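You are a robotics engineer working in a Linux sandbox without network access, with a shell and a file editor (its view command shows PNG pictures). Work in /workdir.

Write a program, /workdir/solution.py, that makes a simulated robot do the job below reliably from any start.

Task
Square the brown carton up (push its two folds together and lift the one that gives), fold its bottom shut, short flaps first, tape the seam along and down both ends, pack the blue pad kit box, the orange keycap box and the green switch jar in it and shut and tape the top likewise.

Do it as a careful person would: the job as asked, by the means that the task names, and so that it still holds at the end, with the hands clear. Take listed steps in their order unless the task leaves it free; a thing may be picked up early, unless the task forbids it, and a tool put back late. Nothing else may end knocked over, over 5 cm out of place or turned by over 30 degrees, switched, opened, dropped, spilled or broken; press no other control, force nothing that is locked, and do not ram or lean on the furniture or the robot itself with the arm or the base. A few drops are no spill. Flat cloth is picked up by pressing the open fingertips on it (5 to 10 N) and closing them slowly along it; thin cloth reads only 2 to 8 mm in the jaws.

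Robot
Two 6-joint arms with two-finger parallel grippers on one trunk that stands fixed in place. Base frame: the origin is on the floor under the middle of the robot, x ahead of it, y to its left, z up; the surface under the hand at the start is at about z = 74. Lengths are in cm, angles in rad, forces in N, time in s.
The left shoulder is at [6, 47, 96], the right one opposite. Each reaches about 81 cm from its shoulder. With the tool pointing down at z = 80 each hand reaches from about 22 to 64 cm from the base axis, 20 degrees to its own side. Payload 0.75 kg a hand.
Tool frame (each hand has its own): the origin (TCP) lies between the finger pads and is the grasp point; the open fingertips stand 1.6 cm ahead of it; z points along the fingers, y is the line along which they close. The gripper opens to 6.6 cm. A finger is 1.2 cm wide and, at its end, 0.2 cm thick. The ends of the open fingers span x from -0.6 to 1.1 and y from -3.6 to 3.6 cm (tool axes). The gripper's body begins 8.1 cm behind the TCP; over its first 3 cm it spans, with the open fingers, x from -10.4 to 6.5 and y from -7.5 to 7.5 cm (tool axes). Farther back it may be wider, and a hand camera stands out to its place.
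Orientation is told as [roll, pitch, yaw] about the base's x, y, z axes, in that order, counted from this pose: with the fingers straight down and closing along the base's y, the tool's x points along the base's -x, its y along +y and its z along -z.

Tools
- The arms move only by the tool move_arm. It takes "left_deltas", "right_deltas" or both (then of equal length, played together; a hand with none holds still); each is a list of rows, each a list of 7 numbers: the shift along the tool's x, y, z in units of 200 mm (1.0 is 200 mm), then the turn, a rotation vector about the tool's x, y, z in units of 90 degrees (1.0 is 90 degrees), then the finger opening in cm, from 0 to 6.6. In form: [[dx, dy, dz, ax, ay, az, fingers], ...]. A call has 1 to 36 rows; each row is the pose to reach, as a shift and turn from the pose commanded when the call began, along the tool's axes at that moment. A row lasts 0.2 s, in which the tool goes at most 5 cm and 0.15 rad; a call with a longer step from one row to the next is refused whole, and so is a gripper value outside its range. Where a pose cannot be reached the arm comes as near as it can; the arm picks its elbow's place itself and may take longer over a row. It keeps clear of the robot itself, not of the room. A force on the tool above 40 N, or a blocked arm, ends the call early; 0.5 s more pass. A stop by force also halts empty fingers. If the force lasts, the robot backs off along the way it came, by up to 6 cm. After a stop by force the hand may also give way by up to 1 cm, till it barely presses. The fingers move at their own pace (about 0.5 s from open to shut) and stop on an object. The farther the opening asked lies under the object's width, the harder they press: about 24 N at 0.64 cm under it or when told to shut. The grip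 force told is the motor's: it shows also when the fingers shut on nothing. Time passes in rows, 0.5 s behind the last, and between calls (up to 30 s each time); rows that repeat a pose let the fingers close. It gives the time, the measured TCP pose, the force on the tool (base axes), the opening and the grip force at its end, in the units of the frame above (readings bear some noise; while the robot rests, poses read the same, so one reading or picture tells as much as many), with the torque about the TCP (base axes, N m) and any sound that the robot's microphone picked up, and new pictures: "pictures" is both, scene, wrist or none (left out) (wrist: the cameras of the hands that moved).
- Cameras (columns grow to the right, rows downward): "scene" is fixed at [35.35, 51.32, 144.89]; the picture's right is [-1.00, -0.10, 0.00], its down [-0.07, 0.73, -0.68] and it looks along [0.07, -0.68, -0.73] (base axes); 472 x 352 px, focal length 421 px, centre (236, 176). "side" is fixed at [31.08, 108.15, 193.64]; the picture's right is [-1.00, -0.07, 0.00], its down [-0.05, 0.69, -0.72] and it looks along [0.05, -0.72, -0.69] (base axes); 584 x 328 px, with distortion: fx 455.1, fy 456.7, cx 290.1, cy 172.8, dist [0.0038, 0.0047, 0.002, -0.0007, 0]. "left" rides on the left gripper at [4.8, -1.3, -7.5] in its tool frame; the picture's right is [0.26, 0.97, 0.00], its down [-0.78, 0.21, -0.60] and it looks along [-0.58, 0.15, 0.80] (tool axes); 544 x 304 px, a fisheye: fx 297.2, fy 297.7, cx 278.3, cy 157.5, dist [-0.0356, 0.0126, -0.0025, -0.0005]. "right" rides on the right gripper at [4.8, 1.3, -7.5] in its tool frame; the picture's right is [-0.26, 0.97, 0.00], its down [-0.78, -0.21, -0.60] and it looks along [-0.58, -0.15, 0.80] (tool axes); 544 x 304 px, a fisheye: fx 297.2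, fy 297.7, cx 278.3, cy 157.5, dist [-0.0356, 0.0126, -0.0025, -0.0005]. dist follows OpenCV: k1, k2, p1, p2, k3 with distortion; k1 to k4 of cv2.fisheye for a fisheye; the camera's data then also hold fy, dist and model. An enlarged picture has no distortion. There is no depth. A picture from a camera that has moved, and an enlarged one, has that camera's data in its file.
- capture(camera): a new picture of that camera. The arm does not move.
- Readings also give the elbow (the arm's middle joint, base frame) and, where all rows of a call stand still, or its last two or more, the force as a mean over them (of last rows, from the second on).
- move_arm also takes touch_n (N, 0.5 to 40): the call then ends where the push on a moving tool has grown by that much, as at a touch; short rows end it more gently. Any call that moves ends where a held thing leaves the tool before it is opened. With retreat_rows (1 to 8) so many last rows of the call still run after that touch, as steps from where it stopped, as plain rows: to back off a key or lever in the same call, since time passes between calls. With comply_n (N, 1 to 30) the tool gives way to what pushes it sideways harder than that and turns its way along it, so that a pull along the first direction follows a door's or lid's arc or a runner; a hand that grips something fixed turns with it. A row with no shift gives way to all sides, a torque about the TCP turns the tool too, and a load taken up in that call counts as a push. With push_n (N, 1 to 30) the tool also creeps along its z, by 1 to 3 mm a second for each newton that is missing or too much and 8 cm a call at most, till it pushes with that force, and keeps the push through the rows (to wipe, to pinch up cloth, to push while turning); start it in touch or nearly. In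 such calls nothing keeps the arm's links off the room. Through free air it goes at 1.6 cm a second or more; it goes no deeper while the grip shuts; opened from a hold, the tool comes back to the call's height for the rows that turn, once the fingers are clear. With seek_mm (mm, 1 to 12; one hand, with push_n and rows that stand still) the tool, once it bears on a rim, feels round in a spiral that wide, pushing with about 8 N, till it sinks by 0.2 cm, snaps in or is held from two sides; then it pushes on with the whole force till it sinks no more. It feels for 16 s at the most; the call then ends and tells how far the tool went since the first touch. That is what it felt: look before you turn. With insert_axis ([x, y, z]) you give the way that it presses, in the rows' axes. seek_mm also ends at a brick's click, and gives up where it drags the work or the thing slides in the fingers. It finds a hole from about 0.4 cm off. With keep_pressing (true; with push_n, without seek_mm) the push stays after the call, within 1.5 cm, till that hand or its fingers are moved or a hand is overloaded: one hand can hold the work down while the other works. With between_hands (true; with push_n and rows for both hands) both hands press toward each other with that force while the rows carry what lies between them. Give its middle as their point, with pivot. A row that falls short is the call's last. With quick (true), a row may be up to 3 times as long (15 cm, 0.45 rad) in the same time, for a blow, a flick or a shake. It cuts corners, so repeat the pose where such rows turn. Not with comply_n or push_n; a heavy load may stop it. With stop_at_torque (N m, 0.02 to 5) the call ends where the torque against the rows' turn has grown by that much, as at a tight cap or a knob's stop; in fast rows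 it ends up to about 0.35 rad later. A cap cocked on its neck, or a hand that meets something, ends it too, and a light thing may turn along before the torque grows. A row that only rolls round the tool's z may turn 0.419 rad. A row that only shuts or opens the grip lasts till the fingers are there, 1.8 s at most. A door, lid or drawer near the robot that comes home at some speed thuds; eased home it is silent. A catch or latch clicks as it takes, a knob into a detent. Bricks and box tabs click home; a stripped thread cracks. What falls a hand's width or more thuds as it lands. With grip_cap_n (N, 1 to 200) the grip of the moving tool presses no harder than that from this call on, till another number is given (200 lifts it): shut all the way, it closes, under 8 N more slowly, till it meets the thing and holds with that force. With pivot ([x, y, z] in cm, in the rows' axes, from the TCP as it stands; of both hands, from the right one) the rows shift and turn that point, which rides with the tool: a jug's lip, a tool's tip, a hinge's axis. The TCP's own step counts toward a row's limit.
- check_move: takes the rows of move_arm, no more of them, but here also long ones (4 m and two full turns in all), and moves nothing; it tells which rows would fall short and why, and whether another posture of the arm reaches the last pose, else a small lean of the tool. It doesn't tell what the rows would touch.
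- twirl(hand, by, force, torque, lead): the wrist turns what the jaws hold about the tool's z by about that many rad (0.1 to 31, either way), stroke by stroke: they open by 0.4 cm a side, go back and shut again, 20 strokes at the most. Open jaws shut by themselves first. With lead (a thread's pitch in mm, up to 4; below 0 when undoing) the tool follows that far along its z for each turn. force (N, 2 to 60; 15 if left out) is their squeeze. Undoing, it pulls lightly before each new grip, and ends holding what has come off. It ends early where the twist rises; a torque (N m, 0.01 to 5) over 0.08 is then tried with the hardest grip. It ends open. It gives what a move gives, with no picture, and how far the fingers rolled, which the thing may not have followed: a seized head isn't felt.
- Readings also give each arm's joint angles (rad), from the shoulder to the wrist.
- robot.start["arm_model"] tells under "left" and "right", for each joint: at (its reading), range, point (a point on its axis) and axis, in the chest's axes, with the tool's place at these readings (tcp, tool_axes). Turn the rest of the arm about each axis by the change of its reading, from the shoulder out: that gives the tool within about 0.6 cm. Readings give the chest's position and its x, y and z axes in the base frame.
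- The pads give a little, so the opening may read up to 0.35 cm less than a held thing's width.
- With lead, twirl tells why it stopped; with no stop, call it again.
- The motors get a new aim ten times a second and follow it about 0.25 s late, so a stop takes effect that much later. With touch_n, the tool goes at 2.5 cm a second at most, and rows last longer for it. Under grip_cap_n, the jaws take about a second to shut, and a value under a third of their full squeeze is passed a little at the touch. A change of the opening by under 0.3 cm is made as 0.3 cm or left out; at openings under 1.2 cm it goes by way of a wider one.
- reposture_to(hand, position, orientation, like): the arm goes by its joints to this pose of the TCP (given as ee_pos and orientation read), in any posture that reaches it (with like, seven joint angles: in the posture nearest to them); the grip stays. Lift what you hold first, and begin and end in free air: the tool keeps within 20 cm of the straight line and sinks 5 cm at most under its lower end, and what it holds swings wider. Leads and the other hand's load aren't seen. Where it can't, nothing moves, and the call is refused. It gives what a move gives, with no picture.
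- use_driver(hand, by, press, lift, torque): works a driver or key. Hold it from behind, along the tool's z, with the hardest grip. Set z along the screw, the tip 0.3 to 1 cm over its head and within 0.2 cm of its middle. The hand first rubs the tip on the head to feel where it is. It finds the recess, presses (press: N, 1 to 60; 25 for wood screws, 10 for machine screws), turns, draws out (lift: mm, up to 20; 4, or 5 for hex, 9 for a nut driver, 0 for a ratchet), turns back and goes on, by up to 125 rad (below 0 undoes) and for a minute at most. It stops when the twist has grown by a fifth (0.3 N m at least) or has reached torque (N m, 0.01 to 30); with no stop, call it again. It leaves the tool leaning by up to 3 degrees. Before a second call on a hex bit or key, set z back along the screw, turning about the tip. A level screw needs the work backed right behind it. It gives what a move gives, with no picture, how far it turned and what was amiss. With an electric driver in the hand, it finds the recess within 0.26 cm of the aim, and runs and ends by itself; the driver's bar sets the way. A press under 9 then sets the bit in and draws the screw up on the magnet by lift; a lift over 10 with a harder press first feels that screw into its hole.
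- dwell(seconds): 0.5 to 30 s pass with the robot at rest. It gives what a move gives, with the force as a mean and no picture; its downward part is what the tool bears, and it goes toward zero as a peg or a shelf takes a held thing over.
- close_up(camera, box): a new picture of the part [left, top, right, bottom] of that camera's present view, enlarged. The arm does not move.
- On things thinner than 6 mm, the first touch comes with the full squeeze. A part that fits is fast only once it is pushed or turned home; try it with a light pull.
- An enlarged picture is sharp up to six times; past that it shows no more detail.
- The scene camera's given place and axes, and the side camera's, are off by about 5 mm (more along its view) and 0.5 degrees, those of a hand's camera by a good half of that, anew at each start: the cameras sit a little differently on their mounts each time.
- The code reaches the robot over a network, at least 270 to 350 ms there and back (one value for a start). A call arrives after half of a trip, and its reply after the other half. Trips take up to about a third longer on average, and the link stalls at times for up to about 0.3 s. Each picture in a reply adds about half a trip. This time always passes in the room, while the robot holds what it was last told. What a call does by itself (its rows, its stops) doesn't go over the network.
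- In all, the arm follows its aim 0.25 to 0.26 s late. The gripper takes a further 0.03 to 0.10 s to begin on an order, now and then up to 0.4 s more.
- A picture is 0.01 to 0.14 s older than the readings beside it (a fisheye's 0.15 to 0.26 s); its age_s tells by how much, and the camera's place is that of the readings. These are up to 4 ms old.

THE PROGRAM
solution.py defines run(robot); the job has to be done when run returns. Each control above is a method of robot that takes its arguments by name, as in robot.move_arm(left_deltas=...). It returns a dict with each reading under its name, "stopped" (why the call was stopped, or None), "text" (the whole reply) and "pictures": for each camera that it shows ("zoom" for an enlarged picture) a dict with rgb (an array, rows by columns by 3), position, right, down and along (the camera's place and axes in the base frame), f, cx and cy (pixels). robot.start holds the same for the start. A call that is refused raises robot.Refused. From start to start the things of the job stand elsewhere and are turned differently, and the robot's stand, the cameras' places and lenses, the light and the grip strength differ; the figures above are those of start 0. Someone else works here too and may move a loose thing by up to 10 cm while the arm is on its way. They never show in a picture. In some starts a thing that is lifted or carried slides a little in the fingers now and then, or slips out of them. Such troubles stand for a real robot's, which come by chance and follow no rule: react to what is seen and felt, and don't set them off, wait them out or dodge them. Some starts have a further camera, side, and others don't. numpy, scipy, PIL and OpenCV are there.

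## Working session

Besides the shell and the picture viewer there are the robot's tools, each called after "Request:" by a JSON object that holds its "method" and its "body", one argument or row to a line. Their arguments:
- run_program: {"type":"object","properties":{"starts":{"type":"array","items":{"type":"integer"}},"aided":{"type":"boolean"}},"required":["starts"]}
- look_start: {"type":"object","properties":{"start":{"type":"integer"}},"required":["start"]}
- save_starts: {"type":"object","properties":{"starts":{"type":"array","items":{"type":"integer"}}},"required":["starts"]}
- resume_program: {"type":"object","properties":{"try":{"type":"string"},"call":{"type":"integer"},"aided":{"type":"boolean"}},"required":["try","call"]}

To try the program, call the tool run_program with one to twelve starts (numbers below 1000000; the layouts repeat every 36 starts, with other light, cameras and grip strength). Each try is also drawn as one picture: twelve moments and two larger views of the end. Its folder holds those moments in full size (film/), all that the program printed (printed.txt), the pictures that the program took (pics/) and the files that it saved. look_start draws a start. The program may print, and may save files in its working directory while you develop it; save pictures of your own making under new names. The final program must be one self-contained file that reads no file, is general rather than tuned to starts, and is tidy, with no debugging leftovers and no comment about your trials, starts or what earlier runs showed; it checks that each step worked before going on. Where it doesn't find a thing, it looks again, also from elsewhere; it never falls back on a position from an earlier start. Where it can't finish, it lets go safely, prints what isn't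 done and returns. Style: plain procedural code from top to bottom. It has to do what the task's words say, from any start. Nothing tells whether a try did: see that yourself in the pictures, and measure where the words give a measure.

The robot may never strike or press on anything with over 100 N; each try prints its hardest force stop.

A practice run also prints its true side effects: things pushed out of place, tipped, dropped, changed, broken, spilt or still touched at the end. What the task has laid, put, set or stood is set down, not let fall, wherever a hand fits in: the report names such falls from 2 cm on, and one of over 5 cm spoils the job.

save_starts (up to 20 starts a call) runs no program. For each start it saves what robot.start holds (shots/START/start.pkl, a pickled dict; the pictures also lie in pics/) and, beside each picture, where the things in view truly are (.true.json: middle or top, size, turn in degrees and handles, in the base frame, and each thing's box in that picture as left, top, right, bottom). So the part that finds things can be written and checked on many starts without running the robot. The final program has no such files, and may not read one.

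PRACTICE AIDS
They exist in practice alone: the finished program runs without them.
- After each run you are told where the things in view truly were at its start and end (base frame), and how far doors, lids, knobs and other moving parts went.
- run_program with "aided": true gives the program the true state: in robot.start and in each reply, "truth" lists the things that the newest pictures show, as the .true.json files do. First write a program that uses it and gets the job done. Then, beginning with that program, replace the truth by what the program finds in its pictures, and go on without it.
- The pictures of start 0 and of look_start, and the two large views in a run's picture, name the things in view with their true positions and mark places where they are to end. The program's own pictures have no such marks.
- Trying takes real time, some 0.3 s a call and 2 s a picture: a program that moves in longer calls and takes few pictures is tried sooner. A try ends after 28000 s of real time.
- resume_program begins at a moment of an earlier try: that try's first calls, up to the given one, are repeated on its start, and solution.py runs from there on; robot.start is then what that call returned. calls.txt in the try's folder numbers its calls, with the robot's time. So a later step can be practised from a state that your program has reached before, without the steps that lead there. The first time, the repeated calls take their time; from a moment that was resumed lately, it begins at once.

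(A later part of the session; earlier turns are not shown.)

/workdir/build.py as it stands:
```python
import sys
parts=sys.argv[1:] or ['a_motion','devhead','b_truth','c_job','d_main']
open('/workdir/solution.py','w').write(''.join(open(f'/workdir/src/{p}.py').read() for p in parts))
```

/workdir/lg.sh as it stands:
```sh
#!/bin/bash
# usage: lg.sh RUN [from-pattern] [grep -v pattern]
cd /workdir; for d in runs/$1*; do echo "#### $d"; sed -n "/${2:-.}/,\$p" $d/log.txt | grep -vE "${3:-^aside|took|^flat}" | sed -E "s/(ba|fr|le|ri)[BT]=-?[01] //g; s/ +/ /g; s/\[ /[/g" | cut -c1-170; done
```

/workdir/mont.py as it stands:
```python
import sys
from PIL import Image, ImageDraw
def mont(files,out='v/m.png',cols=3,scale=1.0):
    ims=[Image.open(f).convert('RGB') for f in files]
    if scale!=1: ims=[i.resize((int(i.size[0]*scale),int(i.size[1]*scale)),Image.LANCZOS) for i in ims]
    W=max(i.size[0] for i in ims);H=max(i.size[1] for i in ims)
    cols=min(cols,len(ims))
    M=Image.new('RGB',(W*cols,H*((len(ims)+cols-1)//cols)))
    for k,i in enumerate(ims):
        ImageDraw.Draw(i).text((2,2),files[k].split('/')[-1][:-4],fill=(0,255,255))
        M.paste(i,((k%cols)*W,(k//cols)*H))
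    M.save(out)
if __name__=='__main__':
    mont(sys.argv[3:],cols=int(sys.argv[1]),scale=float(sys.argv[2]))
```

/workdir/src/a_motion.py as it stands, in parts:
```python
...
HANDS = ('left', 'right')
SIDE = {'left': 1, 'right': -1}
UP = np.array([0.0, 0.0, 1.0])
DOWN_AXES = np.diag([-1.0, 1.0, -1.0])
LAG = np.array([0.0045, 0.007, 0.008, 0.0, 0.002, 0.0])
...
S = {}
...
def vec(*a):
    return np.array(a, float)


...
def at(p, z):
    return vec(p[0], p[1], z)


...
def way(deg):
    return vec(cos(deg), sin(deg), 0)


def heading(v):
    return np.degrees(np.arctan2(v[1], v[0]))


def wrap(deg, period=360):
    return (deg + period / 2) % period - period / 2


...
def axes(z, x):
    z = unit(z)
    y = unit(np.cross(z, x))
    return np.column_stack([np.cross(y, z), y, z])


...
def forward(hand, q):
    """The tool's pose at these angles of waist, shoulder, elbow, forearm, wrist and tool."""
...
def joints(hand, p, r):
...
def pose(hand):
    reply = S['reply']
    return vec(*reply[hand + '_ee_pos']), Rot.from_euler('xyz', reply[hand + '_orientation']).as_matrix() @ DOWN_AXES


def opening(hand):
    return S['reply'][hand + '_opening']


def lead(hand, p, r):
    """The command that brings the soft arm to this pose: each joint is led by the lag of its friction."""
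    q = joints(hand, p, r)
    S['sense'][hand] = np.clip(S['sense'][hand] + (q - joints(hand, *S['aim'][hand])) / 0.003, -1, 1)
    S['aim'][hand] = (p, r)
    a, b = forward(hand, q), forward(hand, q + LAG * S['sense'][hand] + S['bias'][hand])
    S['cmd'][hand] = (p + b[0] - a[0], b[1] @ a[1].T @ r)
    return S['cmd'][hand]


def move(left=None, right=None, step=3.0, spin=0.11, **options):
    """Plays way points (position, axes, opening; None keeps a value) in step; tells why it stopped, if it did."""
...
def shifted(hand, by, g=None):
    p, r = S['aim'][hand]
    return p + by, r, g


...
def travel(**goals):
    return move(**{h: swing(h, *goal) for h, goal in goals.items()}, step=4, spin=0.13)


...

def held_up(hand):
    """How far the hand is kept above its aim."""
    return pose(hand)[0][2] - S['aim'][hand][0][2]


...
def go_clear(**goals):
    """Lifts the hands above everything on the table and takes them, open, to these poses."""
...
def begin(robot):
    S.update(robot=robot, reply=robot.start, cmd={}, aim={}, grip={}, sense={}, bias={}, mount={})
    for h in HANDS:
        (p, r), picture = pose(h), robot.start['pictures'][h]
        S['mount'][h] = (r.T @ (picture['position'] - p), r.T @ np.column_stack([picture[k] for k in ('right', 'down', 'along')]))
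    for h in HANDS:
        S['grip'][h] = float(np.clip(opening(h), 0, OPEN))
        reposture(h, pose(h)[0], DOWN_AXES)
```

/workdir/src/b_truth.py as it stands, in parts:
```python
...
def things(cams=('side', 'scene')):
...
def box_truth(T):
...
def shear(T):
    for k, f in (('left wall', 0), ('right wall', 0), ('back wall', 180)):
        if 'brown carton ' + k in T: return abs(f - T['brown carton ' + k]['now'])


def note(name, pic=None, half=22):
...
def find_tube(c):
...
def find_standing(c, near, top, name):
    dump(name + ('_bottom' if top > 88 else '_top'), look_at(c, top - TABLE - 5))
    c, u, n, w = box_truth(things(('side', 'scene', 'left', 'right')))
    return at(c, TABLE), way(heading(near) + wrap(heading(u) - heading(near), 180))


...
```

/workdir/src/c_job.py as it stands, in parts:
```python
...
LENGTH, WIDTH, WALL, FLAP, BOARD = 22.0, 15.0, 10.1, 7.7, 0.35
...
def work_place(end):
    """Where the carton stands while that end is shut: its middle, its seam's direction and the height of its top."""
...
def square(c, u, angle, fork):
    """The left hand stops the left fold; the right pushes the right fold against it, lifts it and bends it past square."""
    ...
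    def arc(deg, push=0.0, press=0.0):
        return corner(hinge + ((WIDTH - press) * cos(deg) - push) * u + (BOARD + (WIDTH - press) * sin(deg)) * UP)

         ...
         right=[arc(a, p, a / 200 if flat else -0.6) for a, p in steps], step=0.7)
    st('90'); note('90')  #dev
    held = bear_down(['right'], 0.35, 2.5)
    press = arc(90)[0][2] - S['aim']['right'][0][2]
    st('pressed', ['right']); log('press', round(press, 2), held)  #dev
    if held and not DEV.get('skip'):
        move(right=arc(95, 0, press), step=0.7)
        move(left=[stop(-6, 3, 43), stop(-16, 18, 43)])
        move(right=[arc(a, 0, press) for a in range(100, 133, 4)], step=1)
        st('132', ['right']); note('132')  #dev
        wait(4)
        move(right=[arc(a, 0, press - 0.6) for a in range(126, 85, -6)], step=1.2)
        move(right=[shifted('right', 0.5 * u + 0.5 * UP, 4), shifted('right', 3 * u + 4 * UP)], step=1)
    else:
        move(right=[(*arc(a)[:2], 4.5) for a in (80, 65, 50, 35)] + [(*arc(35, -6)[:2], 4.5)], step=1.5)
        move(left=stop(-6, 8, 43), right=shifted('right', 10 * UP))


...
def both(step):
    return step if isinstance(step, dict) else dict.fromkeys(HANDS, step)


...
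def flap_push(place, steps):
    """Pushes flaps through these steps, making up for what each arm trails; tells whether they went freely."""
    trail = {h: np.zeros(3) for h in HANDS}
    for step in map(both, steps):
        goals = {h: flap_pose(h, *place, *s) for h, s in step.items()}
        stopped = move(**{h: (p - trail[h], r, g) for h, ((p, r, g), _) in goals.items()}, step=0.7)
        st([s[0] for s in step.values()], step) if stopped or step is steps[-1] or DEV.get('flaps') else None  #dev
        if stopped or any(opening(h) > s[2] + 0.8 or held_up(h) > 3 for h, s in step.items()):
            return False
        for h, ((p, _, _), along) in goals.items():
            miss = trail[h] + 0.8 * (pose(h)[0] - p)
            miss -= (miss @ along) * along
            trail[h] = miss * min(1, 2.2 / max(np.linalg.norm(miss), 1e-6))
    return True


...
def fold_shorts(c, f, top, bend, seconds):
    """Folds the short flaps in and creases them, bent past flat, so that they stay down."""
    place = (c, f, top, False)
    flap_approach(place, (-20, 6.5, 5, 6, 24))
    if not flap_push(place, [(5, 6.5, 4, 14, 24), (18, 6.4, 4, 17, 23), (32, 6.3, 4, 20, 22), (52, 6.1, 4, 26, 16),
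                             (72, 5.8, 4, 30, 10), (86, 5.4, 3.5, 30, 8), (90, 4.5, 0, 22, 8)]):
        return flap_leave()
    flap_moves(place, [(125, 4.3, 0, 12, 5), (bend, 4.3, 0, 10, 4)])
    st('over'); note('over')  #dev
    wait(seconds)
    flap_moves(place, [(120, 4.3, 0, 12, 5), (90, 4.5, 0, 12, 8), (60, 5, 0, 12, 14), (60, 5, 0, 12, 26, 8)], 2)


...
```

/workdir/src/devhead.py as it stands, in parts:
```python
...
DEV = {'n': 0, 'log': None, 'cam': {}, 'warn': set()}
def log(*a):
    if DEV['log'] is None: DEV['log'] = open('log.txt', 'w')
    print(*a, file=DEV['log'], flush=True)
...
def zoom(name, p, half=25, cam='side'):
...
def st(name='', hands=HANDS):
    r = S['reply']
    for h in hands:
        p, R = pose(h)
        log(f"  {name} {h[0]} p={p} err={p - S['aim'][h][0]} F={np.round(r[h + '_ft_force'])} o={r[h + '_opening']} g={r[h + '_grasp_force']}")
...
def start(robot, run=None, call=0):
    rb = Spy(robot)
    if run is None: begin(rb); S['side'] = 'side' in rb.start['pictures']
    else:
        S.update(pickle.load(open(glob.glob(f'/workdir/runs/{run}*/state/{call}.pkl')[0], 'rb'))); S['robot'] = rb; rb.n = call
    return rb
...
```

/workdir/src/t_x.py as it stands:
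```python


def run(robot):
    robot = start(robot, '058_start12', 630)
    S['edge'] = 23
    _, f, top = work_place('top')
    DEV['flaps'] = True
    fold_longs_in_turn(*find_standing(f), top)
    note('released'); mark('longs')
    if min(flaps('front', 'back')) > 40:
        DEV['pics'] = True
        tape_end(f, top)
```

```bash
cd /workdir
for s in 100 101 104 108 109 127; do ./lg.sh 060_start$s '== dragged' '^aside|took|^flat|^ *in |pressed|^== (squared|dragged)'; done; grep -h -A3 -E "TEXT|STOPPED" runs/060_start10[23]/log.txt | cut -c1-200 | head -20
```

```text
#### runs/060_start100
lift [-0.29, 0.2]
 pop l p=[39. 6.3 75.1] err=[1.2 1.2 0.7] F=[-10. 21. 14.] o=0.0 g=19.1
 pop r p=[37.7 -32.4 77.3] err=[0.6 -2.5 -0.3] F=[-7. -19. 0.] o=0.72 g=0.1
pop: t=227 c=[40.9 -12.7 75.2] az=-92 w=[1. -0. -0.] leW=2 
 90 l p=[39.4 8.2 74.8] err=[1.5 1.2 0.2] F=[7. 1. -1.] o=0.0 g=19.4
 90 r p=[37.5 -17.4 90.8] err=[0.2 -0.1 0.7] F=[-6. -7. 8.] o=1.01 g=0.3
90: t=236 c=[41.3 -4.6 81.9] az=-93 w=[1. -0.1 -0. ] leW=85 
press 0.7 True
 132 r p=[37.3 -7.4 86.9] err=[-0.3 0.4 0.7] F=[-4. -6. 4.] o=1.06 g=1.6
132: t=245 c=[41. -0.3 80.2] az=-92 w=[1. -0. 0.1] frB=5 leB=2 leW=134 
squared: t=263 c=[42.2 -12.6 81.8] az=-117 w=[0.9 -0.5 -0. ] leW=82 
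 pinch r p=[38. -11.9 88.8] err=[-0. -0.2 -0.5] F=[1. 4. 1.] o=0.31 g=25.2
standing: t=295 c=[32.3 -5.2 86.6] az=171 w=[-0. -0. -1.] leW=91 
== standing call 293 t=295
 over l p=[24.2 -3.7 89.9] err=[1.7 0.2 0.9] F=[4. -0. 4.] o=0.0 g=18.9
 over r p=[41. -5.4 89.7] err=[-1. 1.1 0.7] F=[-14. -10. -1.] o=0.0 g=19.0
over: t=330 c=[32.8 -4.9 86.6] az=168 w=[-0. -0. -1.] leB=144 leW=87 riB=143 
shorts: t=343 c=[32.5 -5.3 86.6] az=167 w=[-0. -0. -1.] leB=85 leW=87 riB=85 
== shorts call 342 t=343
longs: t=370 c=[33.5 -1.2 86.5] az=164 w=[-0. -0. -1.] baB=57 baT=-7 frB=76 frT=16 leB=89 leW=89 riB=89 
released: t=383 c=[33.5 -1.1 86.6] az=164 w=[-0. -0. -1.] baB=31 frB=43 leB=87 leW=89 riB=86 
== longs call 376 t=383
FAILED longs
#### runs/060_start101
lift [-0.42, -0.05]
 pop l p=[38. 9.7 75. ] err=[1.2 1.4 0.4] F=[-11. 20. 15.] o=0.0 g=23.1
 pop r p=[37.9 -29.3 77. ] err=[1.1 -2.6 -0.4] F=[-3. -19. 4.] o=0.7 g=0.0
pop: t=227 c=[40.2 -9.7 75.3] az=-89 w=[1. 0. -0.] leW=2 
 90 l p=[37.7 10.9 74.5] err=[0.9 0.7 -0. ] F=[4. 0. -1.] o=0.0 g=22.6
 90 r p=[37. -14.2 90.4] err=[0.2 -0.2 0.5] F=[-4. -6. 5.] o=0.92 g=0.9
90: t=235 c=[39.8 -1.7 82. ] az=-91 w=[1. -0. -0.] leW=90 
press 0.95 True
 132 r p=[36.7 -4.6 86.2] err=[-0.1 0.2 0.4] F=[-5. -4. 4.] o=0.95 g=1.0
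132: t=246 c=[39.1 2.6 79.7] az=-88 w=[1. 0. -0.] leW=135 
squared: t=264 c=[39.1 -2.7 81.9] az=-89 w=[1. 0. -0.] leW=90 
 LIMIT 287 right ['body'] [29.2 -2.7 89.5] [1.49, 0.71, 1.7, -1.53, 1.39, 0.82] 44.3
 pinch r p=[34.9 -2.3 89.8] err=[-0.1 0.4 0.3] F=[-1. -1. 9.] o=0.27 g=32.9
standing: t=298 c=[35.1 -5.6 86.6] az=169 w=[-0. -0. -1.] leW=84 
== standing call 296 t=298
 over l p=[28.3 -3.7 90.7] err=[2.9 0.3 1.7] F=[9. -3. 9.] o=0.0 g=23.8
 over r p=[42.6 -5.3 89.6] err=[-2.2 1.9 0.6] F=[-18. -9. -1.] o=0.0 g=24.2
over: t=332 c=[38.4 -4.4 86.7] az=173 w=[0. -0. -1.] frT=2 leB=115 leW=92 riB=147 
shorts: t=345 c=[38. -5.3 86.6] az=173 w=[-0. -0. -1.] leB=69 leW=92 riB=88 
== shorts call 345 t=345
FAILED shorts
#### runs/060_start104
lift [-0.37, 0.07]
 pop l p=[35.9 9.3 75. ] err=[0.8 1.5 0.3] F=[-13. 24. 19.] o=0.0 g=20.5
 pop r p=[36.4 -29.8 77.1] err=[1.2 -2.6 -0.4] F=[-5. -21. 6.] o=0.78 g=0.1
pop: t=235 c=[38.6 -10. 75.3] az=-90 w=[1. -0. -0.] leW=7 
 90 l p=[35.3 9.9 74.7] err=[0.2 0.2 0.1] F=[2. -1. 1.] o=0.0 g=20.5
 90 r p=[35.6 -15. 90.2] err=[0.5 -0.4 0.2] F=[-5. -7. 0.] o=1.04 g=0.1
90: t=244 c=[37.7 -2.6 82. ] az=-93 w=[1. -0.1 -0. ] leW=89 
press 1.45 True
 132 r p=[35.2 -5.3 85.8] err=[0.1 0.3 0.2] F=[-4. -5. 3.] o=1.09 g=0.9
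132: t=256 c=[37. 1.7 79.7] az=-92 w=[1. -0. -0.] leW=135 
squared: t=275 c=[36.3 -7.9 81.8] az=-89 w=[1. 0. -0.] leW=80 
 LIMIT 290 right ['body'] [25.1 -9.4 89.3] [1.58, 0.53, 2.01, -1.44, 1.36, 0.95] 37.3
 TEXT 291 right hand out of reach, approached as far as the arm can: row 18 (row 18: the arm would meet the robot's body; short by 2.5 cm and 0.0 rad)
 LIMIT 291 right ['body'] [22.7 -9.8 88.9] [1.64, 0.53, 2.02, -1.38, 1.4, 0.95] 37.2
 TEXT 292 right hand out of reach, approached as far as the arm can: row 1 (row 1: the arm would meet the robot's body; short by 1.5 cm and 0.052 rad)
 LIMIT 292 right ['body'] [22.7 -9.8 88.9] [1.64, 0.53, 2.02, -1.38, 1.4, 0.95] 37.2
 pinch r p=[22.8 -9.8 89.1] err=[0.1 -0. 0.2] F=[0. -1. 5.] o=0.58 g=26.0
 LIMIT 293 right ['body'] [24.6 -9.7 89.4] [1.6, 0.55, 2.02, -1.45, 1.41, 0.97] 37.2
 TEXT 294 right hand out of reach, approached as far as the arm can: row 1 (row 1: the arm would meet the robot's body; short by 2.0 cm and 0.052 rad)
 LIMIT 294 right ['body'] [22.9 -9.8 89.1] [1.64, 0.54, 2.02, -1.39, 1.41, 0.95] 37.2
standing: t=303 c=[46.8 -17. 84. ] az=-135 w=[0.7 -0.7 -0. ] leW=61 
== standing call 299 t=303
FAILED stand
#### runs/060_start108
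lift [0.25, 0.43]
 pop l p=[38. 2. 75.7] err=[0.8 1. 0.7] F=[-12. 21. 13.] o=0.0 g=26.0
 pop r p=[36.9 -36.1 77.6] err=[0.7 -2.1 -0.3] F=[-4. -16. -1.] o=0.78 g=0.0
pop: t=265 c=[39.9 -17.3 75.3] az=-90 w=[1. -0. -0.] leW=2 
 90 l p=[37.8 3.2 75.5] err=[0.5 0.3 0.3] F=[3. -0. -2.] o=0.0 g=25.7
 90 r p=[36.6 -21.7 90.3] err=[0. -0.3 -0.1] F=[-6. -6. 1.] o=0.95 g=0.0
90: t=273 c=[39.8 -9.3 82.1] az=-89 w=[1. 0. -0.] leW=92 
press 1.7 True
 132 r p=[36.8 -12.4 86. ] err=[0. 0.2 0.3] F=[-5. -4. 4.] o=1.0 g=1.6
132: t=286 c=[40. -5. 79.8] az=-90 w=[1. -0. -0.] leW=134 
squared: t=305 c=[39.7 -9.8 81.9] az=-91 w=[1. -0. -0.] leW=89 
 LIMIT 333 right ['body'] [29.8 -9.8 89.5] [1.46, 0.58, 1.98, -1.55, 1.39, 0.98] 38.0
 pinch r p=[35.6 -9.3 90.7] err=[0.1 0.6 1.2] F=[-2. -4. 17.] o=0.28 g=32.4
standing: t=339 c=[33.9 -4.4 86.6] az=170 w=[-0. -0. -1.] leW=84 
== standing call 342 t=339
 over l p=[27.9 -3.3 93.6] err=[3.8 -0.5 4.6] F=[12. -11. 30.] o=0.25 g=32.6
 over r p=[42.6 -4.1 91.5] err=[-1. 1.8 2.5] F=[-14. -7. 8.] o=0.0 g=25.9
over: t=372 c=[41.2 -4.3 88.9] az=180 w=[0.2 -0. -1. ] leB=-13 leW=84 riB=-4 
shorts: t=385 c=[30.7 -8. 86.6] az=-173 w=[-0. -0. -1.] leW=88 riB=-4 
== shorts call 391 t=385
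FAILED shorts
#### runs/060_start109
lift [-0.07, -0.15]
 pop l p=[38.8 2.2 75.4] err=[1.2 1.1 0.7] F=[-9. 20. 11.] o=0.0 g=23.5
 pop r p=[37.9 -36.2 77.3] err=[1. -2.3 -0. ] F=[-4. -16. -0.] o=0.82 g=0.0
pop: t=308 c=[40.6 -17. 75.4] az=-91 w=[1. -0. -0.] leW=8 
 90 l p=[38. 3.3 75. ] err=[0.4 0.4 0.1] F=[2. -0. -3.] o=0.0 g=23.5
 90 r p=[37.4 -21.7 90.1] err=[0.2 -0.3 0.3] F=[-6. -7. 2.] o=1.0 g=0.0
90: t=317 c=[39.8 -9.3 82. ] az=-92 w=[1. -0. -0.] leW=89 
press 1.2 True
 132 r p=[37.5 -11.9 86.2] err=[0.1 0.3 0.6] F=[-4. -4. 4.] o=1.06 g=1.3
132: t=328 c=[39.8 -4.8 79.9] az=-92 w=[1. -0. -0.] leW=133 
squared: t=346 c=[39.4 -9.9 81.9] az=-92 w=[1. -0. -0.] leW=87 
 LIMIT 371 right ['body'] [29.5 -9.9 89.5] [1.47, 0.58, 1.97, -1.53, 1.4, 0.98] 38.2
 pinch r p=[35.1 -9.7 90.2] err=[-0.1 0.4 0.7] F=[-2. -4. 14.] o=0.28 g=29.9
standing: t=379 c=[37.2 -5.8 86.6] az=166 w=[-0. -0. -1.] leW=78 
== standing call 380 t=379
 LIMIT 407 right ['far'] [42.6 -6.9 101.2] [0.64, 0.83, 0.52, 0.56, 1.87, -0.47] 59.8
 TEXT 408 right hand out of reach, approached as far as the arm can: row 9 (row 9: the arm is stretched; short by 0.6 cm and 0.0 rad)
 LIMIT 408 right ['far'] [42.6 -7.1 104. ] [0.64, 0.94, 0.21, 0.59, 2.03, -0.36] 60.6
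shorts: t=418 c=[39.5 -4.6 86.6] az=173 w=[-0. -0. -1.] baB=-5 frB=-5 leB=40 leW=85 riB=41 
== shorts call 424 t=418
FAILED shorts
#### runs/060_start127
lift [-0.4, -0.13]
 pop l p=[40.9 4.9 74.9] err=[0.9 1.2 0.3] F=[-12. 20. 11.] o=0.0 g=23.6
 pop r p=[41. -34.4 77.1] err=[1. -3. -0.3] F=[-3. -17. -0.] o=0.84 g=0.0
pop: t=276 c=[43.3 -14.2 75.3] az=-90 w=[1. -0. -0.] leW=2 
 90 l p=[40.7 5.7 74.9] err=[0.7 0.2 0.3] F=[8. -5. -1.] o=0.0 g=22.8
 90 r p=[40.5 -19. 90.8] err=[0.5 -0.3 1. ] F=[-5. -6. 8.] o=1.06 g=1.0
90: t=284 c=[43.1 -6.3 82. ] az=-91 w=[1. -0. -0.] leW=88 
press 0.45 True
 132 r p=[40. -9.3 86. ] err=[0. -0.2 -0.1] F=[-6. -8. 3.] o=1.06 g=0.0
132: t=294 c=[45. 4.7 81.5] az=-105 w=[1. -0.3 -0. ] leW=72 
squared: t=312 c=[44.5 2.4 80.1] az=-105 w=[1. -0.3 -0. ] leW=50 
 90 l p=[46.8 19.6 77.7] err=[0.5 0.6 0.5] F=[2. 1. 2.] o=0.0 g=25.4
 90 r p=[40.8 -2.6 90.5] err=[0.3 -0.5 0.1] F=[-8. -10. 2.] o=4.48 g=1.4
90: t=336 c=[46.1 6.9 81.9] az=-106 w=[1. -0.3 -0. ] leW=85 
press 0.4 True
 132 r p=[43.4 6.8 86.3] err=[0.3 -0.3 0.7] F=[-9. -13. 6.] o=4.45 g=0.1
132: t=350 c=[47.7 12.5 79.7] az=-104 w=[1. -0.2 -0. ] leB=4 leW=135 
squared: t=369 c=[46. 7. 81.9] az=-104 w=[1. -0.2 -0. ] leW=91 
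 LIMIT 370 right ['far'] [38.2 -3.5 101. ] [0.93, 0.77, 0.55, -0.0, 1.82, 0.4] 59.6
 LIMIT 371 right ['far'] [37.6 -2.4 100.6] [0.99, 0.81, 0.49, -0.1, 1.85, 0.38] 59.9
 LIMIT 371 right [1, 'far'] [32. 8. 96.7] [1.41, 1.2, 0.21, -1.07, 1.82, 0.06] 62.8
 TEXT 372 right hand out of reach, approached as far as the arm can: row 4 (row 4: the arm is stretched; short by 0.7 cm and 0.052 rad)
 LIMIT 372 right ['far'] [35.9 0.3 98.2] [1.12, 0.99, 0.26, -0.36, 1.94, 0.3] 60.5
 LIMIT 372 right [1, 'far'] [37.4 4.3 94.2] [1.28, 1.2, 0.21, -0.93, 1.81, 0.15] 61.6
 TEXT 373 right hand out of reach, approached as far as the arm can: row 2 (row 2: the arm is stretched; short by 1.1 cm and 0.105 rad)
 LIMIT 373 right ['far'] [35.8 1.1 96.4] [1.16, 1.04, 0.24, -0.45, 1.92, 0.26] 60.6
 pinch r p=[35.9 1. 96.8] err=[0.1 -0.1 0.3] F=[-1. -3. -1.] o=0.0 g=25.9
 LIMIT 374 right ['far'] [36.3 1.6 96. ] [1.19, 1.08, 0.21, -0.55, 1.91, 0.22] 60.9
 LIMIT 374 right [1, 'far'] [38.4 4. 94.4] [1.27, 1.2, 0.21, -0.93, 1.8, 0.12] 61.8
 LIMIT 374 right [1] [40.9 5.2 93.5] [1.3, 1.18, 0.61, -1.47, 1.53, 0.21] 59.3
 TEXT 375 right hand out of reach, approached as far as the arm can: row 1 (row 1: the arm is stretched; short by 0.7 cm and 0.052 rad)
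 LIMIT 375 right ['far'] [36. 1.3 96.8] [1.17, 1.04, 0.23, -0.5, 1.91, 0.26] 60.6
standing: t=394 c=[46. 7. 81.9] az=-104 w=[1. -0.2 -0. ] leW=91 
== standing call 380 t=394
FAILED stand
  TEXT 99 left hand out of reach, approached as far as the arm can: row 5 (row 5: the arm would meet the robot's body; short by 0.4 cm and 0.0 rad)
  took blue pad kit box l p=[23.1 -0.1 82.6] err=[-1.1  0.2 -2.5] F=[ 1. -1. -5.] o=1.65 g=0.1
aside orange keycap box [39.8  4.9 74. ] -15.9 (np.float64(2.889861137892618), np.float32(2.0), array([51., 19., 74.]), array([-0.7,  0.7,  0. ]))
  took orange keycap box l p=[39.6  4.6 83.4] err=[-0.   0.1 -0.9] F=[ 0. -0. -4.] o=4.69 g=11.6
--
  TEXT 251 left hand out of reach, approached as far as the arm can: row 1 (row 1: the arm would meet the robot's body; short by 0.9 cm and 0.017 rad)
  took blue pad kit box l p=[23.6 -3.1 83.9] err=[-0.3  0.2 -1.2] F=[ 0. -2. -4.] o=0.0 g=0.9
  LIMIT 279 left ['far'] [ 25.5  -3.7 107.5] [1.18, 0.69, 0.47, 0.05, 1.83, 0.56] 60.0
```

```bash
cd /workdir; python3 - <<'E'
b=open('src/b_truth.py').read()
b+='''

def flap_note(step, place):
    """Where the outer fingertips are on the real carton: inward of the hinge, along the hinge, above it."""
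    c0, f0, top, long = place
    T = things(); c, u, n, w = box_truth(T); f = way(heading(f0) + wrap(heading(u) - heading(f0), 180)); l = np.cross(UP, f)
    end = 'bottom' if w[2] < 0 else 'top'
    s = f"   {[round(v[0]) for v in step.values()]} dc=({(c - c0) @ f0:.1f},{(c - c0) @ np.cross(UP, f0):.1f}) daz={heading(f) - heading(f0):.0f} sh={shear(T):.0f}" + (f' tip={np.degrees(np.arccos(abs(w[2]))):.0f}' if abs(w[2]) < .999 else '')
    for h in step:
        inward = -SIDE[h] * l if long else SIDE[h] * f
        k = min((k for k in T if k.endswith(end + ' flap') and (k.split()[2] in ('front', 'back')) == long), key=lambda k: (vec(*T[k]['centre']) - c) @ inward, default=None)
        p, r = pose(h); e = p - S['aim'][h][0]
        q = p + r @ vec(0.4, -np.sign(r[:, 1] @ inward) * opening(h) / 2, 1.6) - (at(c, top - BOARD * (1 if long else 2)) - (WIDTH if long else LENGTH) / 2 * inward)
        x, z = q @ inward, q[2]
        s += f" | {h[0]} {T[k]['now'] if k else 999:.0f} tip r={np.hypot(x, z):.1f} a={np.degrees(np.arctan2(x, z)):.0f} s={q @ np.cross(UP, inward):.1f} e=({e @ inward:.1f},{e @ np.cross(UP, inward):.1f},{e[2]:.1f}) o={opening(h):.1f}"
    log(s)
'''
open('src/b_truth.py','w').write(b)
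c=open('src/c_job.py').read()
c=c.replace("        st([s[0] for s in step.values()], step) if stopped or step is steps[-1] or DEV.get('flaps') else None  #dev\n","        flap_note(step, place); zoom(str([s[0] for s in step.values()][0]), at(place[0], place[2] + 2), 17) if DEV.get('flaps') else None  #dev\n")
c=c.replace("    st('over'); note('over')  #dev","    flap_note(both((bend,)), place); zoom('over', at(c, top + 2), 17) if DEV.get('flaps') else None  #dev")
open('src/c_job.py','w').write(c)
open('src/t_x.py','w').write('''

def run(robot):
    n = int(os.getcwd().split('start')[-1])
    robot = start(robot, f'060_start{n}', {108: 342, 109: 380, 101: 296, 100: 293}[n])
    DEV['flaps'] = 1
    try:
        c, f, top = work_place('bottom')
        c, f = find_standing(c, f, top, 'open')
        fold_shorts(c, f, top, 165, 1)
        note('shorts')
    except Exception as e:
        log('FAILED', repr(e))
''')
E
python3 build.py a_motion devhead b_truth c_job t_x
```

```text
(no output)
```

Request:
{"method": "resume_program", "body": {
  "try": "060_start108",
  "call": 342,
  "aided": true
}}

```text
start 108: the program ran to its end; ended at 391 s after 56 calls; force stops 0; side effects: carton right bottom is still touched; carton back bottom is still touched; picture: runs/061_start108/film.png
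truly, at the start (base frame, cm): brown carton middle [39.6, -15.0, 74.2], turned -97.0 degrees; blue pad kit box middle [33.4, 8.4, 75.9], turned 163.0 degrees; brown carton inside top [35.2, -14.4, 81.8], turned -97.0 degrees; orange keycap box middle [45.7, 14.4, 75.3], turned -87.0 degrees; green switch jar middle [53.6, 9.1, 76.2], turned -69.0 degrees; brown carton left bottom flap middle [31.6, -10.4, 74.8], turned to 0.0 degrees (shut 90.0, open 0.0); brown carton front bottom flap middle [30.8, -13.9, 74.2], turned to 0.0 degrees (shut 90.0, open 0.0); brown carton left wall middle [40.0, -11.5, 74.8], turned to 2.0 degrees (shut 90.0, open 0.0); brown carton back bottom flap middle [28.9, -28.7, 75.1], turned to 0.0 degrees (shut 90.0, open 0.0); brown carton back wall middle [37.7, -29.8, 75.1], turned to 178.0 degrees (shut 90.0, open 0.0); brown carton right bottom flap middle [28.9, -32.3, 74.4], turned to -0.0 degrees (shut 90.0, open 0.0); brown carton left top flap middle [48.5, -12.5, 74.8], turned to 0.0 degrees (shut 90.0, open 0.0); brown carton front top flap middle [48.4, -16.1, 74.2], turned to 0.0 degrees (shut 90.0, open 0.0); brown carton back top flap middle [46.5, -31.0, 75.1], turned to 0.0 degrees (shut 90.0, open 0.0); green plug middle [43.4, 38.5, 74.5], turned -90.0 degrees; green cable middle [33.8, 43.5, 74.3]
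truly, at the end (base frame, cm): brown carton middle [39.5, 0.8, 93.1], turned 176.0 degrees; blue pad kit box middle [33.4, 25.3, 75.9], turned -180.0 degrees; brown carton inside top [39.5, -5.5, 99.4], turned 176.0 degrees; orange keycap box middle [49.4, 20.8, 75.3], turned -90.0 degrees; green switch jar middle [57.8, 26.5, 76.3], turned -60.0 degrees; brown carton right bottom flap middle [26.8, -3.3, 104.1], turned to -11.7 degrees (shut 90.0, open 0.0); brown carton back bottom flap middle [37.1, -11.4, 105.9], turned to -1.5 degrees (shut 90.0, open 0.0); brown carton right wall middle [26.8, -5.7, 96.0], turned to 80.7 degrees (shut 90.0, open 0.0); brown carton front bottom flap middle [40.3, 3.2, 101.6], turned to -1.1 degrees (shut 90.0, open 0.0); brown carton left bottom flap middle [49.9, -5.1, 102.6], turned to -1.4 degrees (shut 90.0, open 0.0); brown carton back wall middle [36.3, -13.7, 97.3], turned to 99.3 degrees (shut 90.0, open 0.0); brown carton left wall middle [49.0, -7.3, 94.4], turned to 80.7 degrees (shut 90.0, open 0.0); brown carton right top flap middle [26.0, -7.9, 87.8], turned to -0.0 degrees (shut 90.0, open 0.0); brown carton back top flap middle [35.6, -15.9, 88.8], turned to 1.5 degrees (shut 90.0, open 0.0); brown carton left top flap middle [48.3, -9.5, 86.3], turned to 0.0 degrees (shut 90.0, open 0.0); brown carton front top flap middle [38.7, -1.6, 84.6], turned to 0.4 degrees (shut 90.0, open 0.0)
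truly, parts that move: brown carton left bottom flap turns from 90 (shut) to 0 (open) degrees: 0 at the start, -14.1 to 0.4 on the way, -1.4 at the end; brown carton front bottom flap turns from 90 (shut) to 0 (open) degrees: 0 at the start, -1.5 to 0.1 on the way, -1.1 at the end; brown carton left wall turns from 90 (shut) to 0 (open) degrees: 2 at the start, 2 to 134.2 on the way, 80.7 at the end; brown carton back bottom flap turns from 90 (shut) to 0 (open) degrees: 0 at the start, -6.1 to 0 on the way, -1.5 at the end; brown carton back wall turns from 90 (shut) to 0 (open) degrees: 178 at the start, 45.8 to 178 on the way, 99.3 at the end; brown carton right bottom flap turns from 90 (shut) to 0 (open) degrees: -0 at the start, -11.7 to 1.6 on the way, -11.7 at the end; brown carton left top flap turns from 90 (shut) to 0 (open) degrees: 0 at the start, 0 to 0 on the way, 0 at the end; brown carton front top flap turns from 90 (shut) to 0 (open) degrees: 0 at the start, 0 to 1.9 on the way, 0.4 at the end
```

Request:
{"method": "resume_program", "body": {
  "try": "060_start109",
  "call": 380,
  "aided": true
}}

```text
start 109: the program ran to its end; ended at 431 s after 56 calls; force stops 0; side effects: carton right bottom is still touched; carton back bottom is still touched; picture: runs/062_start109/film.png
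truly, at the start (base frame, cm): brown carton middle [46.6, -10.5, 74.2], turned -107.0 degrees; blue pad kit box middle [38.6, 10.1, 75.9], turned 55.0 degrees; brown carton inside top [42.4, -9.1, 81.8], turned -107.0 degrees; orange keycap box middle [48.8, 17.7, 75.3], turned -93.0 degrees; green switch jar middle [59.0, 9.5, 76.2], turned -95.0 degrees; brown carton back bottom flap middle [33.7, -22.1, 75.1], turned to 0.0 degrees (shut 90.0, open 0.0); brown carton back wall middle [42.2, -24.8, 75.1], turned to 178.0 degrees (shut 90.0, open 0.0); brown carton right bottom flap middle [33.0, -25.6, 74.4], turned to -0.0 degrees (shut 90.0, open 0.0); brown carton right wall middle [41.1, -28.1, 74.4], turned to 2.0 degrees (shut 90.0, open 0.0); brown carton front bottom flap middle [38.2, -7.8, 74.2], turned to 0.0 degrees (shut 90.0, open 0.0); brown carton back top flap middle [50.7, -27.4, 75.1], turned to 0.0 degrees (shut 90.0, open 0.0); brown carton left bottom flap middle [39.6, -4.6, 74.8], turned to 0.0 degrees (shut 90.0, open 0.0); brown carton left wall middle [47.7, -7.1, 74.8], turned to 2.0 degrees (shut 90.0, open 0.0); brown carton right top flap middle [49.2, -30.7, 74.4], turned to -0.0 degrees (shut 90.0, open 0.0); brown carton front top flap middle [55.1, -13.1, 74.2], turned to 0.0 degrees (shut 90.0, open 0.0); brown carton left top flap middle [55.8, -9.6, 74.8], turned to 0.0 degrees (shut 90.0, open 0.0)
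truly, at the end (base frame, cm): brown carton middle [42.8, -1.9, 93.0], turned 170.0 degrees; blue pad kit box middle [37.5, 25.5, 75.9], turned -179.0 degrees; brown carton inside top [42.3, -8.0, 99.5], turned 170.0 degrees; orange keycap box middle [53.3, 19.2, 76.4], turned 1.0 degrees; green switch jar middle [55.5, 27.9, 76.3], turned -91.0 degrees; brown carton right bottom flap middle [30.1, -4.4, 104.3], turned to -12.4 degrees (shut 90.0, open 0.0); brown carton back bottom flap middle [39.7, -13.7, 106.0], turned to -1.5 degrees (shut 90.0, open 0.0); brown carton right wall middle [29.7, -6.9, 96.3], turned to 82.0 degrees (shut 90.0, open 0.0); brown carton front bottom flap middle [44.0, 0.4, 101.5], turned to 0.1 degrees (shut 90.0, open 0.0); brown carton left bottom flap middle [52.9, -8.8, 102.4], turned to -1.4 degrees (shut 90.0, open 0.0); brown carton back wall middle [38.6, -16.0, 97.5], turned to 98.0 degrees (shut 90.0, open 0.0); brown carton left wall middle [51.7, -11.0, 94.3], turned to 82.0 degrees (shut 90.0, open 0.0); brown carton right top flap middle [28.6, -9.1, 88.1], turned to -0.0 degrees (shut 90.0, open 0.0); brown carton back top flap middle [37.4, -18.2, 89.0], turned to 1.5 degrees (shut 90.0, open 0.0); brown carton left top flap middle [50.5, -13.2, 86.2], turned to 0.0 degrees (shut 90.0, open 0.0); brown carton front top flap middle [41.7, -4.2, 84.6], turned to -0.3 degrees (shut 90.0, open 0.0)
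truly, parts that move: brown carton back bottom flap turns from 90 (shut) to 0 (open) degrees: 0 at the start, -2.4 to 0.1 on the way, -1.5 at the end; brown carton back wall turns from 90 (shut) to 0 (open) degrees: 178 at the start, 46.9 to 178 on the way, 98 at the end; brown carton right bottom flap turns from 90 (shut) to 0 (open) degrees: -0 at the start, -12.4 to 1.8 on the way, -12.4 at the end; brown carton right wall turns from 90 (shut) to 0 (open) degrees: 2 at the start, 2 to 133.1 on the way, 82 at the end; brown carton front bottom flap turns from 90 (shut) to 0 (open) degrees: 0 at the start, -0.1 to 0.9 on the way, 0.1 at the end; brown carton back top flap turns from 90 (shut) to 0 (open) degrees: 0 at the start, -7.1 to 1.9 on the way, 1.5 at the end; brown carton left bottom flap turns from 90 (shut) to 0 (open) degrees: 0 at the start, -13.5 to 1.7 on the way, -1.4 at the end; brown carton left wall turns from 90 (shut) to 0 (open) degrees: 2 at the start, 2 to 133.1 on the way, 82 at the end
```

```bash
cd /workdir; for d in runs/06[12]*; do echo $d; cat $d/log.txt | cut -c1-170; done; python3 mont.py 4 0.8 runs/061*/s0[1-4]*.png runs/062*/s0[1-4]*.png
```

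```text
runs/061_start108
   [5, 5] dc=(0.5,-0.1) daz=1 sh=84 | l 0 tip r=6.4 a=-6 s=0.4 e=(-0.4,0.1,-0.1) o=4.0 | r 0 tip r=7.4 a=6 s=0.0 e=(0.1,0.1,0.8) o=4.0
   [18, 18] dc=(2.2,-0.3) daz=1 sh=84 | l 0 tip r=6.6 a=-5 s=0.3 e=(-0.3,-0.1,0.4) o=4.0 | r 0 tip r=7.9 a=28 s=-0.3 e=(-0.0,0.1,0.8) o=4.0
   [32, 32] dc=(3.9,-0.4) daz=1 sh=84 | l 1 tip r=6.1 a=-5 s=0.4 e=(-0.1,-0.2,0.7) o=4.0 | r 0 tip r=9.5 a=49 s=-0.4 e=(-0.0,0.1,0.7) o=4.0
   [52, 52] dc=(5.4,-0.5) daz=0 sh=83 | l 2 tip r=4.4 a=-8 s=0.5 e=(-0.2,-0.1,0.5) o=4.0 | r 0 tip r=11.2 a=66 s=-0.6 e=(-0.1,0.0,0.7) o=4.0
   [72, 72] dc=(6.2,-0.6) daz=1 sh=83 | l 2 tip r=2.3 a=-18 s=0.6 e=(-0.3,-0.2,0.5) o=4.0 | r 0 tip r=12.1 a=78 s=-0.7 e=(-0.0,-0.0,0.7) o=4.0
   [86, 86] dc=(6.4,-0.5) daz=1 sh=83 | l -1 tip r=1.0 a=-57 s=1.0 e=(-0.0,0.1,0.3) o=3.5 | r 0 tip r=12.0 a=85 s=-0.7 e=(0.0,-0.2,0.9) o=3.5
   [90, 90] dc=(7.2,0.8) daz=7 sh=86 tip=15 | l -8 tip r=2.2 a=-74 s=1.0 e=(0.6,0.0,0.7) o=0.2 | r -4 tip r=12.5 a=89 s=0.2 e=(0.7,-0.6,0.7) o=0.0
   [165, 165] dc=(7.1,1.4) daz=11 sh=83 tip=15 | l -4 tip r=2.0 a=-75 s=1.1 e=(3.7,-0.5,4.6) o=0.2 | r -14 tip r=9.9 a=98 s=0.0 e=(1.1,-1.8,2.6) o=0.0
shorts: t=390 c=[37.9 -6.4 95.2] az=176 w=[-0.1 -0.3 -1. ] leW=81 riB=-12 
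runs/062_start109
   [5, 5] dc=(0.0,0.0) daz=0 sh=78 | l 2 tip r=6.4 a=-2 s=-0.0 e=(-0.5,-0.0,-0.1) o=4.0 | r 2 tip r=7.2 a=0 s=0.1 e=(-0.2,0.1,0.6) o=4.0
   [18, 18] dc=(2.0,-0.0) daz=1 sh=78 | l 2 tip r=6.7 a=-2 s=0.1 e=(-0.3,-0.0,0.5) o=4.0 | r 1 tip r=7.7 a=29 s=0.0 e=(-0.1,0.1,0.6) o=4.0
   [32, 32] dc=(3.5,-0.1) daz=1 sh=78 | l 2 tip r=5.9 a=-3 s=0.4 e=(-0.2,-0.0,0.5) o=4.0 | r 1 tip r=9.0 a=47 s=-0.1 e=(-0.2,0.1,0.7) o=4.0
   [52, 52] dc=(5.1,-0.4) daz=2 sh=78 | l 2 tip r=4.3 a=-4 s=0.6 e=(-0.3,-0.1,0.5) o=4.0 | r 1 tip r=10.8 a=67 s=-0.5 e=(-0.1,-0.0,0.5) o=4.0
   [72, 72] dc=(5.9,-0.5) daz=2 sh=78 | l 2 tip r=2.3 a=-9 s=0.8 e=(-0.2,-0.2,0.6) o=4.0 | r 1 tip r=11.8 a=79 s=-0.6 e=(0.1,-0.1,0.5) o=4.0
   [86, 86] dc=(6.1,-0.4) daz=2 sh=78 | l -1 tip r=0.9 a=-35 s=1.0 e=(-0.0,0.0,0.6) o=3.5 | r 1 tip r=11.7 a=86 s=-0.5 e=(0.1,-0.1,0.6) o=3.5
   [90, 90] dc=(7.5,-0.1) daz=3 sh=89 tip=11 | l -12 tip r=2.0 a=-65 s=1.0 e=(1.3,0.3,1.1) o=0.2 | r -8 tip r=12.7 a=90 s=-0.6 e=(0.6,-0.5,0.2) o=0.0
   [165, 165] dc=(7.1,1.3) daz=7 sh=85 tip=11 | l -7 tip r=1.8 a=-64 s=1.2 e=(4.1,0.3,4.9) o=0.3 | r -13 tip r=10.5 a=102 s=-0.5 e=(1.6,-2.0,2.0) o=0.0
shorts: t=430 c=[40.6 -8.9 95.2] az=170 w=[-0.1 -0.3 -1. ] leW=82 riB=-12 
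```

View /workdir/v/m.png

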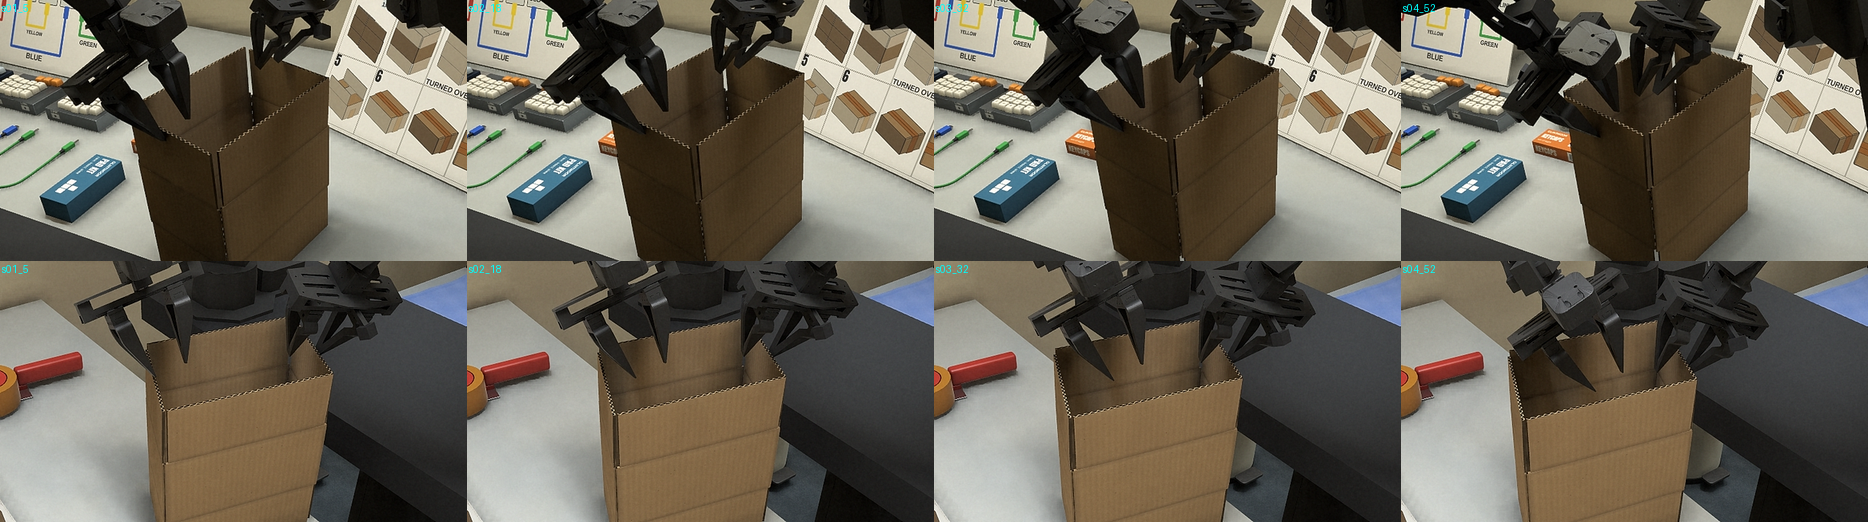

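```bash
cd /workdir
grep -h pressed runs/060*/log.txt | cut -c1-120; python3 - <<'E'
a=open('/workdir/src/a_motion.py').read()
a=a.replace("q + LAG * S['sense'][hand] + S['bias'][hand]","q + S['lag'][hand] * S['sense'][hand] + S['bias'][hand]")
a=a.replace("""def held_up(hand):""",'''def feel_joints():
    """Comes to the present pose from both sides, to learn each joint's sag and the lag of its friction."""
    q = {h: joints(h, *S['aim'][h]) for h in HANDS}
    misses = {h: [] for h in HANDS}
    for side in (1, -1):
        move(**{h: [forward(h, q[h] - 0.04 * side), forward(h, q[h])] for h in HANDS}, step=1, spin=0.03)
        for h in HANDS:
            misses[h].append(q[h] - joints(h, *pose(h)))
    for h, (a, b) in misses.items():
        S['lag'][h], S['bias'][h] = S['lag'][h] + (a - b) / 2, S['bias'][h] + (a + b) / 2


def held_up(hand):''')
a=a.replace("bias={}, mount={})","bias={}, mount={}, lag=dict.fromkeys(HANDS, LAG))")
open('/workdir/src/a_motion.py','w').write(a)
c=open('/workdir/src/c_job.py').read()
c=c.replace("""        move(right=[arc(a, 0, press) for a in range(100, 133, 4)], step=1)
""","""        for k in ((100, 104, 108), (112, 116, 120), (124, 128, 132)): move(right=[arc(a, 0, press) for a in k], step=1); st(k[-1], ['right']); note('  ')  #dev
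""").replace("""        move(right=[arc(a, 0, press - 0.6) for a in range(126, 85, -6)], step=1.2)
        move(right=[shifted('right', 0.5 * u + 0.5 * UP, 4), shifted('right', 3 * u + 4 * UP)], step=1)
""","""        for k in ((126, 120), (114, 108), (102, 96), (90,)): move(right=[arc(a, 0, press - 0.6) for a in k], step=1.2); st(k[-1], ['right']); note('  ', True)  #dev
        move(right=[shifted('right', 0.5 * u + 0.5 * UP, 4), shifted('right', 3 * u + 4 * UP)], step=1)
        note('free', True)  #dev
""")
open('/workdir/src/c_job.py','w').write(c)
open('/workdir/src/t_x.py','w').write('''

def run(robot):
    n = int(os.getcwd().split('start')[-1])
    call = [int(l.split()[3]) for l in open(f'/workdir/runs/060_start{n}/log.txt') if l.startswith('== dragged')][0]
    robot = start(robot, f'060_start{n}', call)
    S['lag'] = dict.fromkeys(HANDS, LAG)
    try:
        c, u, angle = find_tube(vec(38, -5, 74))
        square(c, u, angle, 1.0)
        go_clear(**{h: (vec(27, 30 * SIDE[h], 108), DOWN_AXES) for h in HANDS})
        for p in ((27, 30, 108), (36, 10, 92), (25, 35, 90), (45, 25, 85)):
            travel(**{h: (vec(p[0], p[1] * SIDE[h] + (0 if p[1] > 15 else 8 * SIDE[h]), p[2] + (0 if p[1] > 15 else 6)), axes(-UP + 0.2 * way(-30 * SIDE[h]), way(130 * SIDE[h]))) for h in HANDS}) if p[2] > 86 else None
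            S['lag'] = dict.fromkeys(HANDS, LAG); S['bias'] = dict.fromkeys(HANDS, np.zeros(6))
            feel_joints()
            log(p, *[f"{h[0]} lag {S['lag'][h] * 1000} bias {S['bias'][h] * 1000}" for h in HANDS])
    except Exception as e:
        log('FAILED', repr(e))
''')
E
grep -h "== dragged" runs/060_start10[04]/log.txt runs/060_start127/log.txt; python3 build.py a_motion devhead b_truth c_job t_x
```

```text
  pressed r p=[ 37.4 -17.1  90.9] err=[0.1 0.2 1. ] F=[-2. -5. 12.] o=1.06 g=1.9
  pressed r p=[ 37.  -13.8  90.4] err=[0.2 0.3 1. ] F=[ 2. -2. 12.] o=1.0 g=2.9
  pressed r p=[ 35.4 -14.2  90. ] err=[0.3 0.4 1. ] F=[ 1.  0. 12.] o=1.14 g=2.4
  pressed r p=[ 36.7 -21.2  90.2] err=[0.2 0.2 1. ] F=[-2. -5. 18.] o=1.05 g=3.0
  pressed r p=[ 37.5 -21.2  90. ] err=[0.3 0.1 0.9] F=[ 2.  0. 11.] o=1.08 g=1.8
  pressed r p=[ 40.5 -19.   90.8] err=[ 0.5 -0.3  1. ] F=[-5. -6.  8.] o=1.06 g=1.0
  pressed r p=[41.  -2.2 90.4] err=[ 0.4 -0.1  1. ] F=[-0. -1. 10.] o=4.52 g=3.1
== dragged call 226 t=188
== dragged call 231 t=198
== dragged call 278 t=240
```

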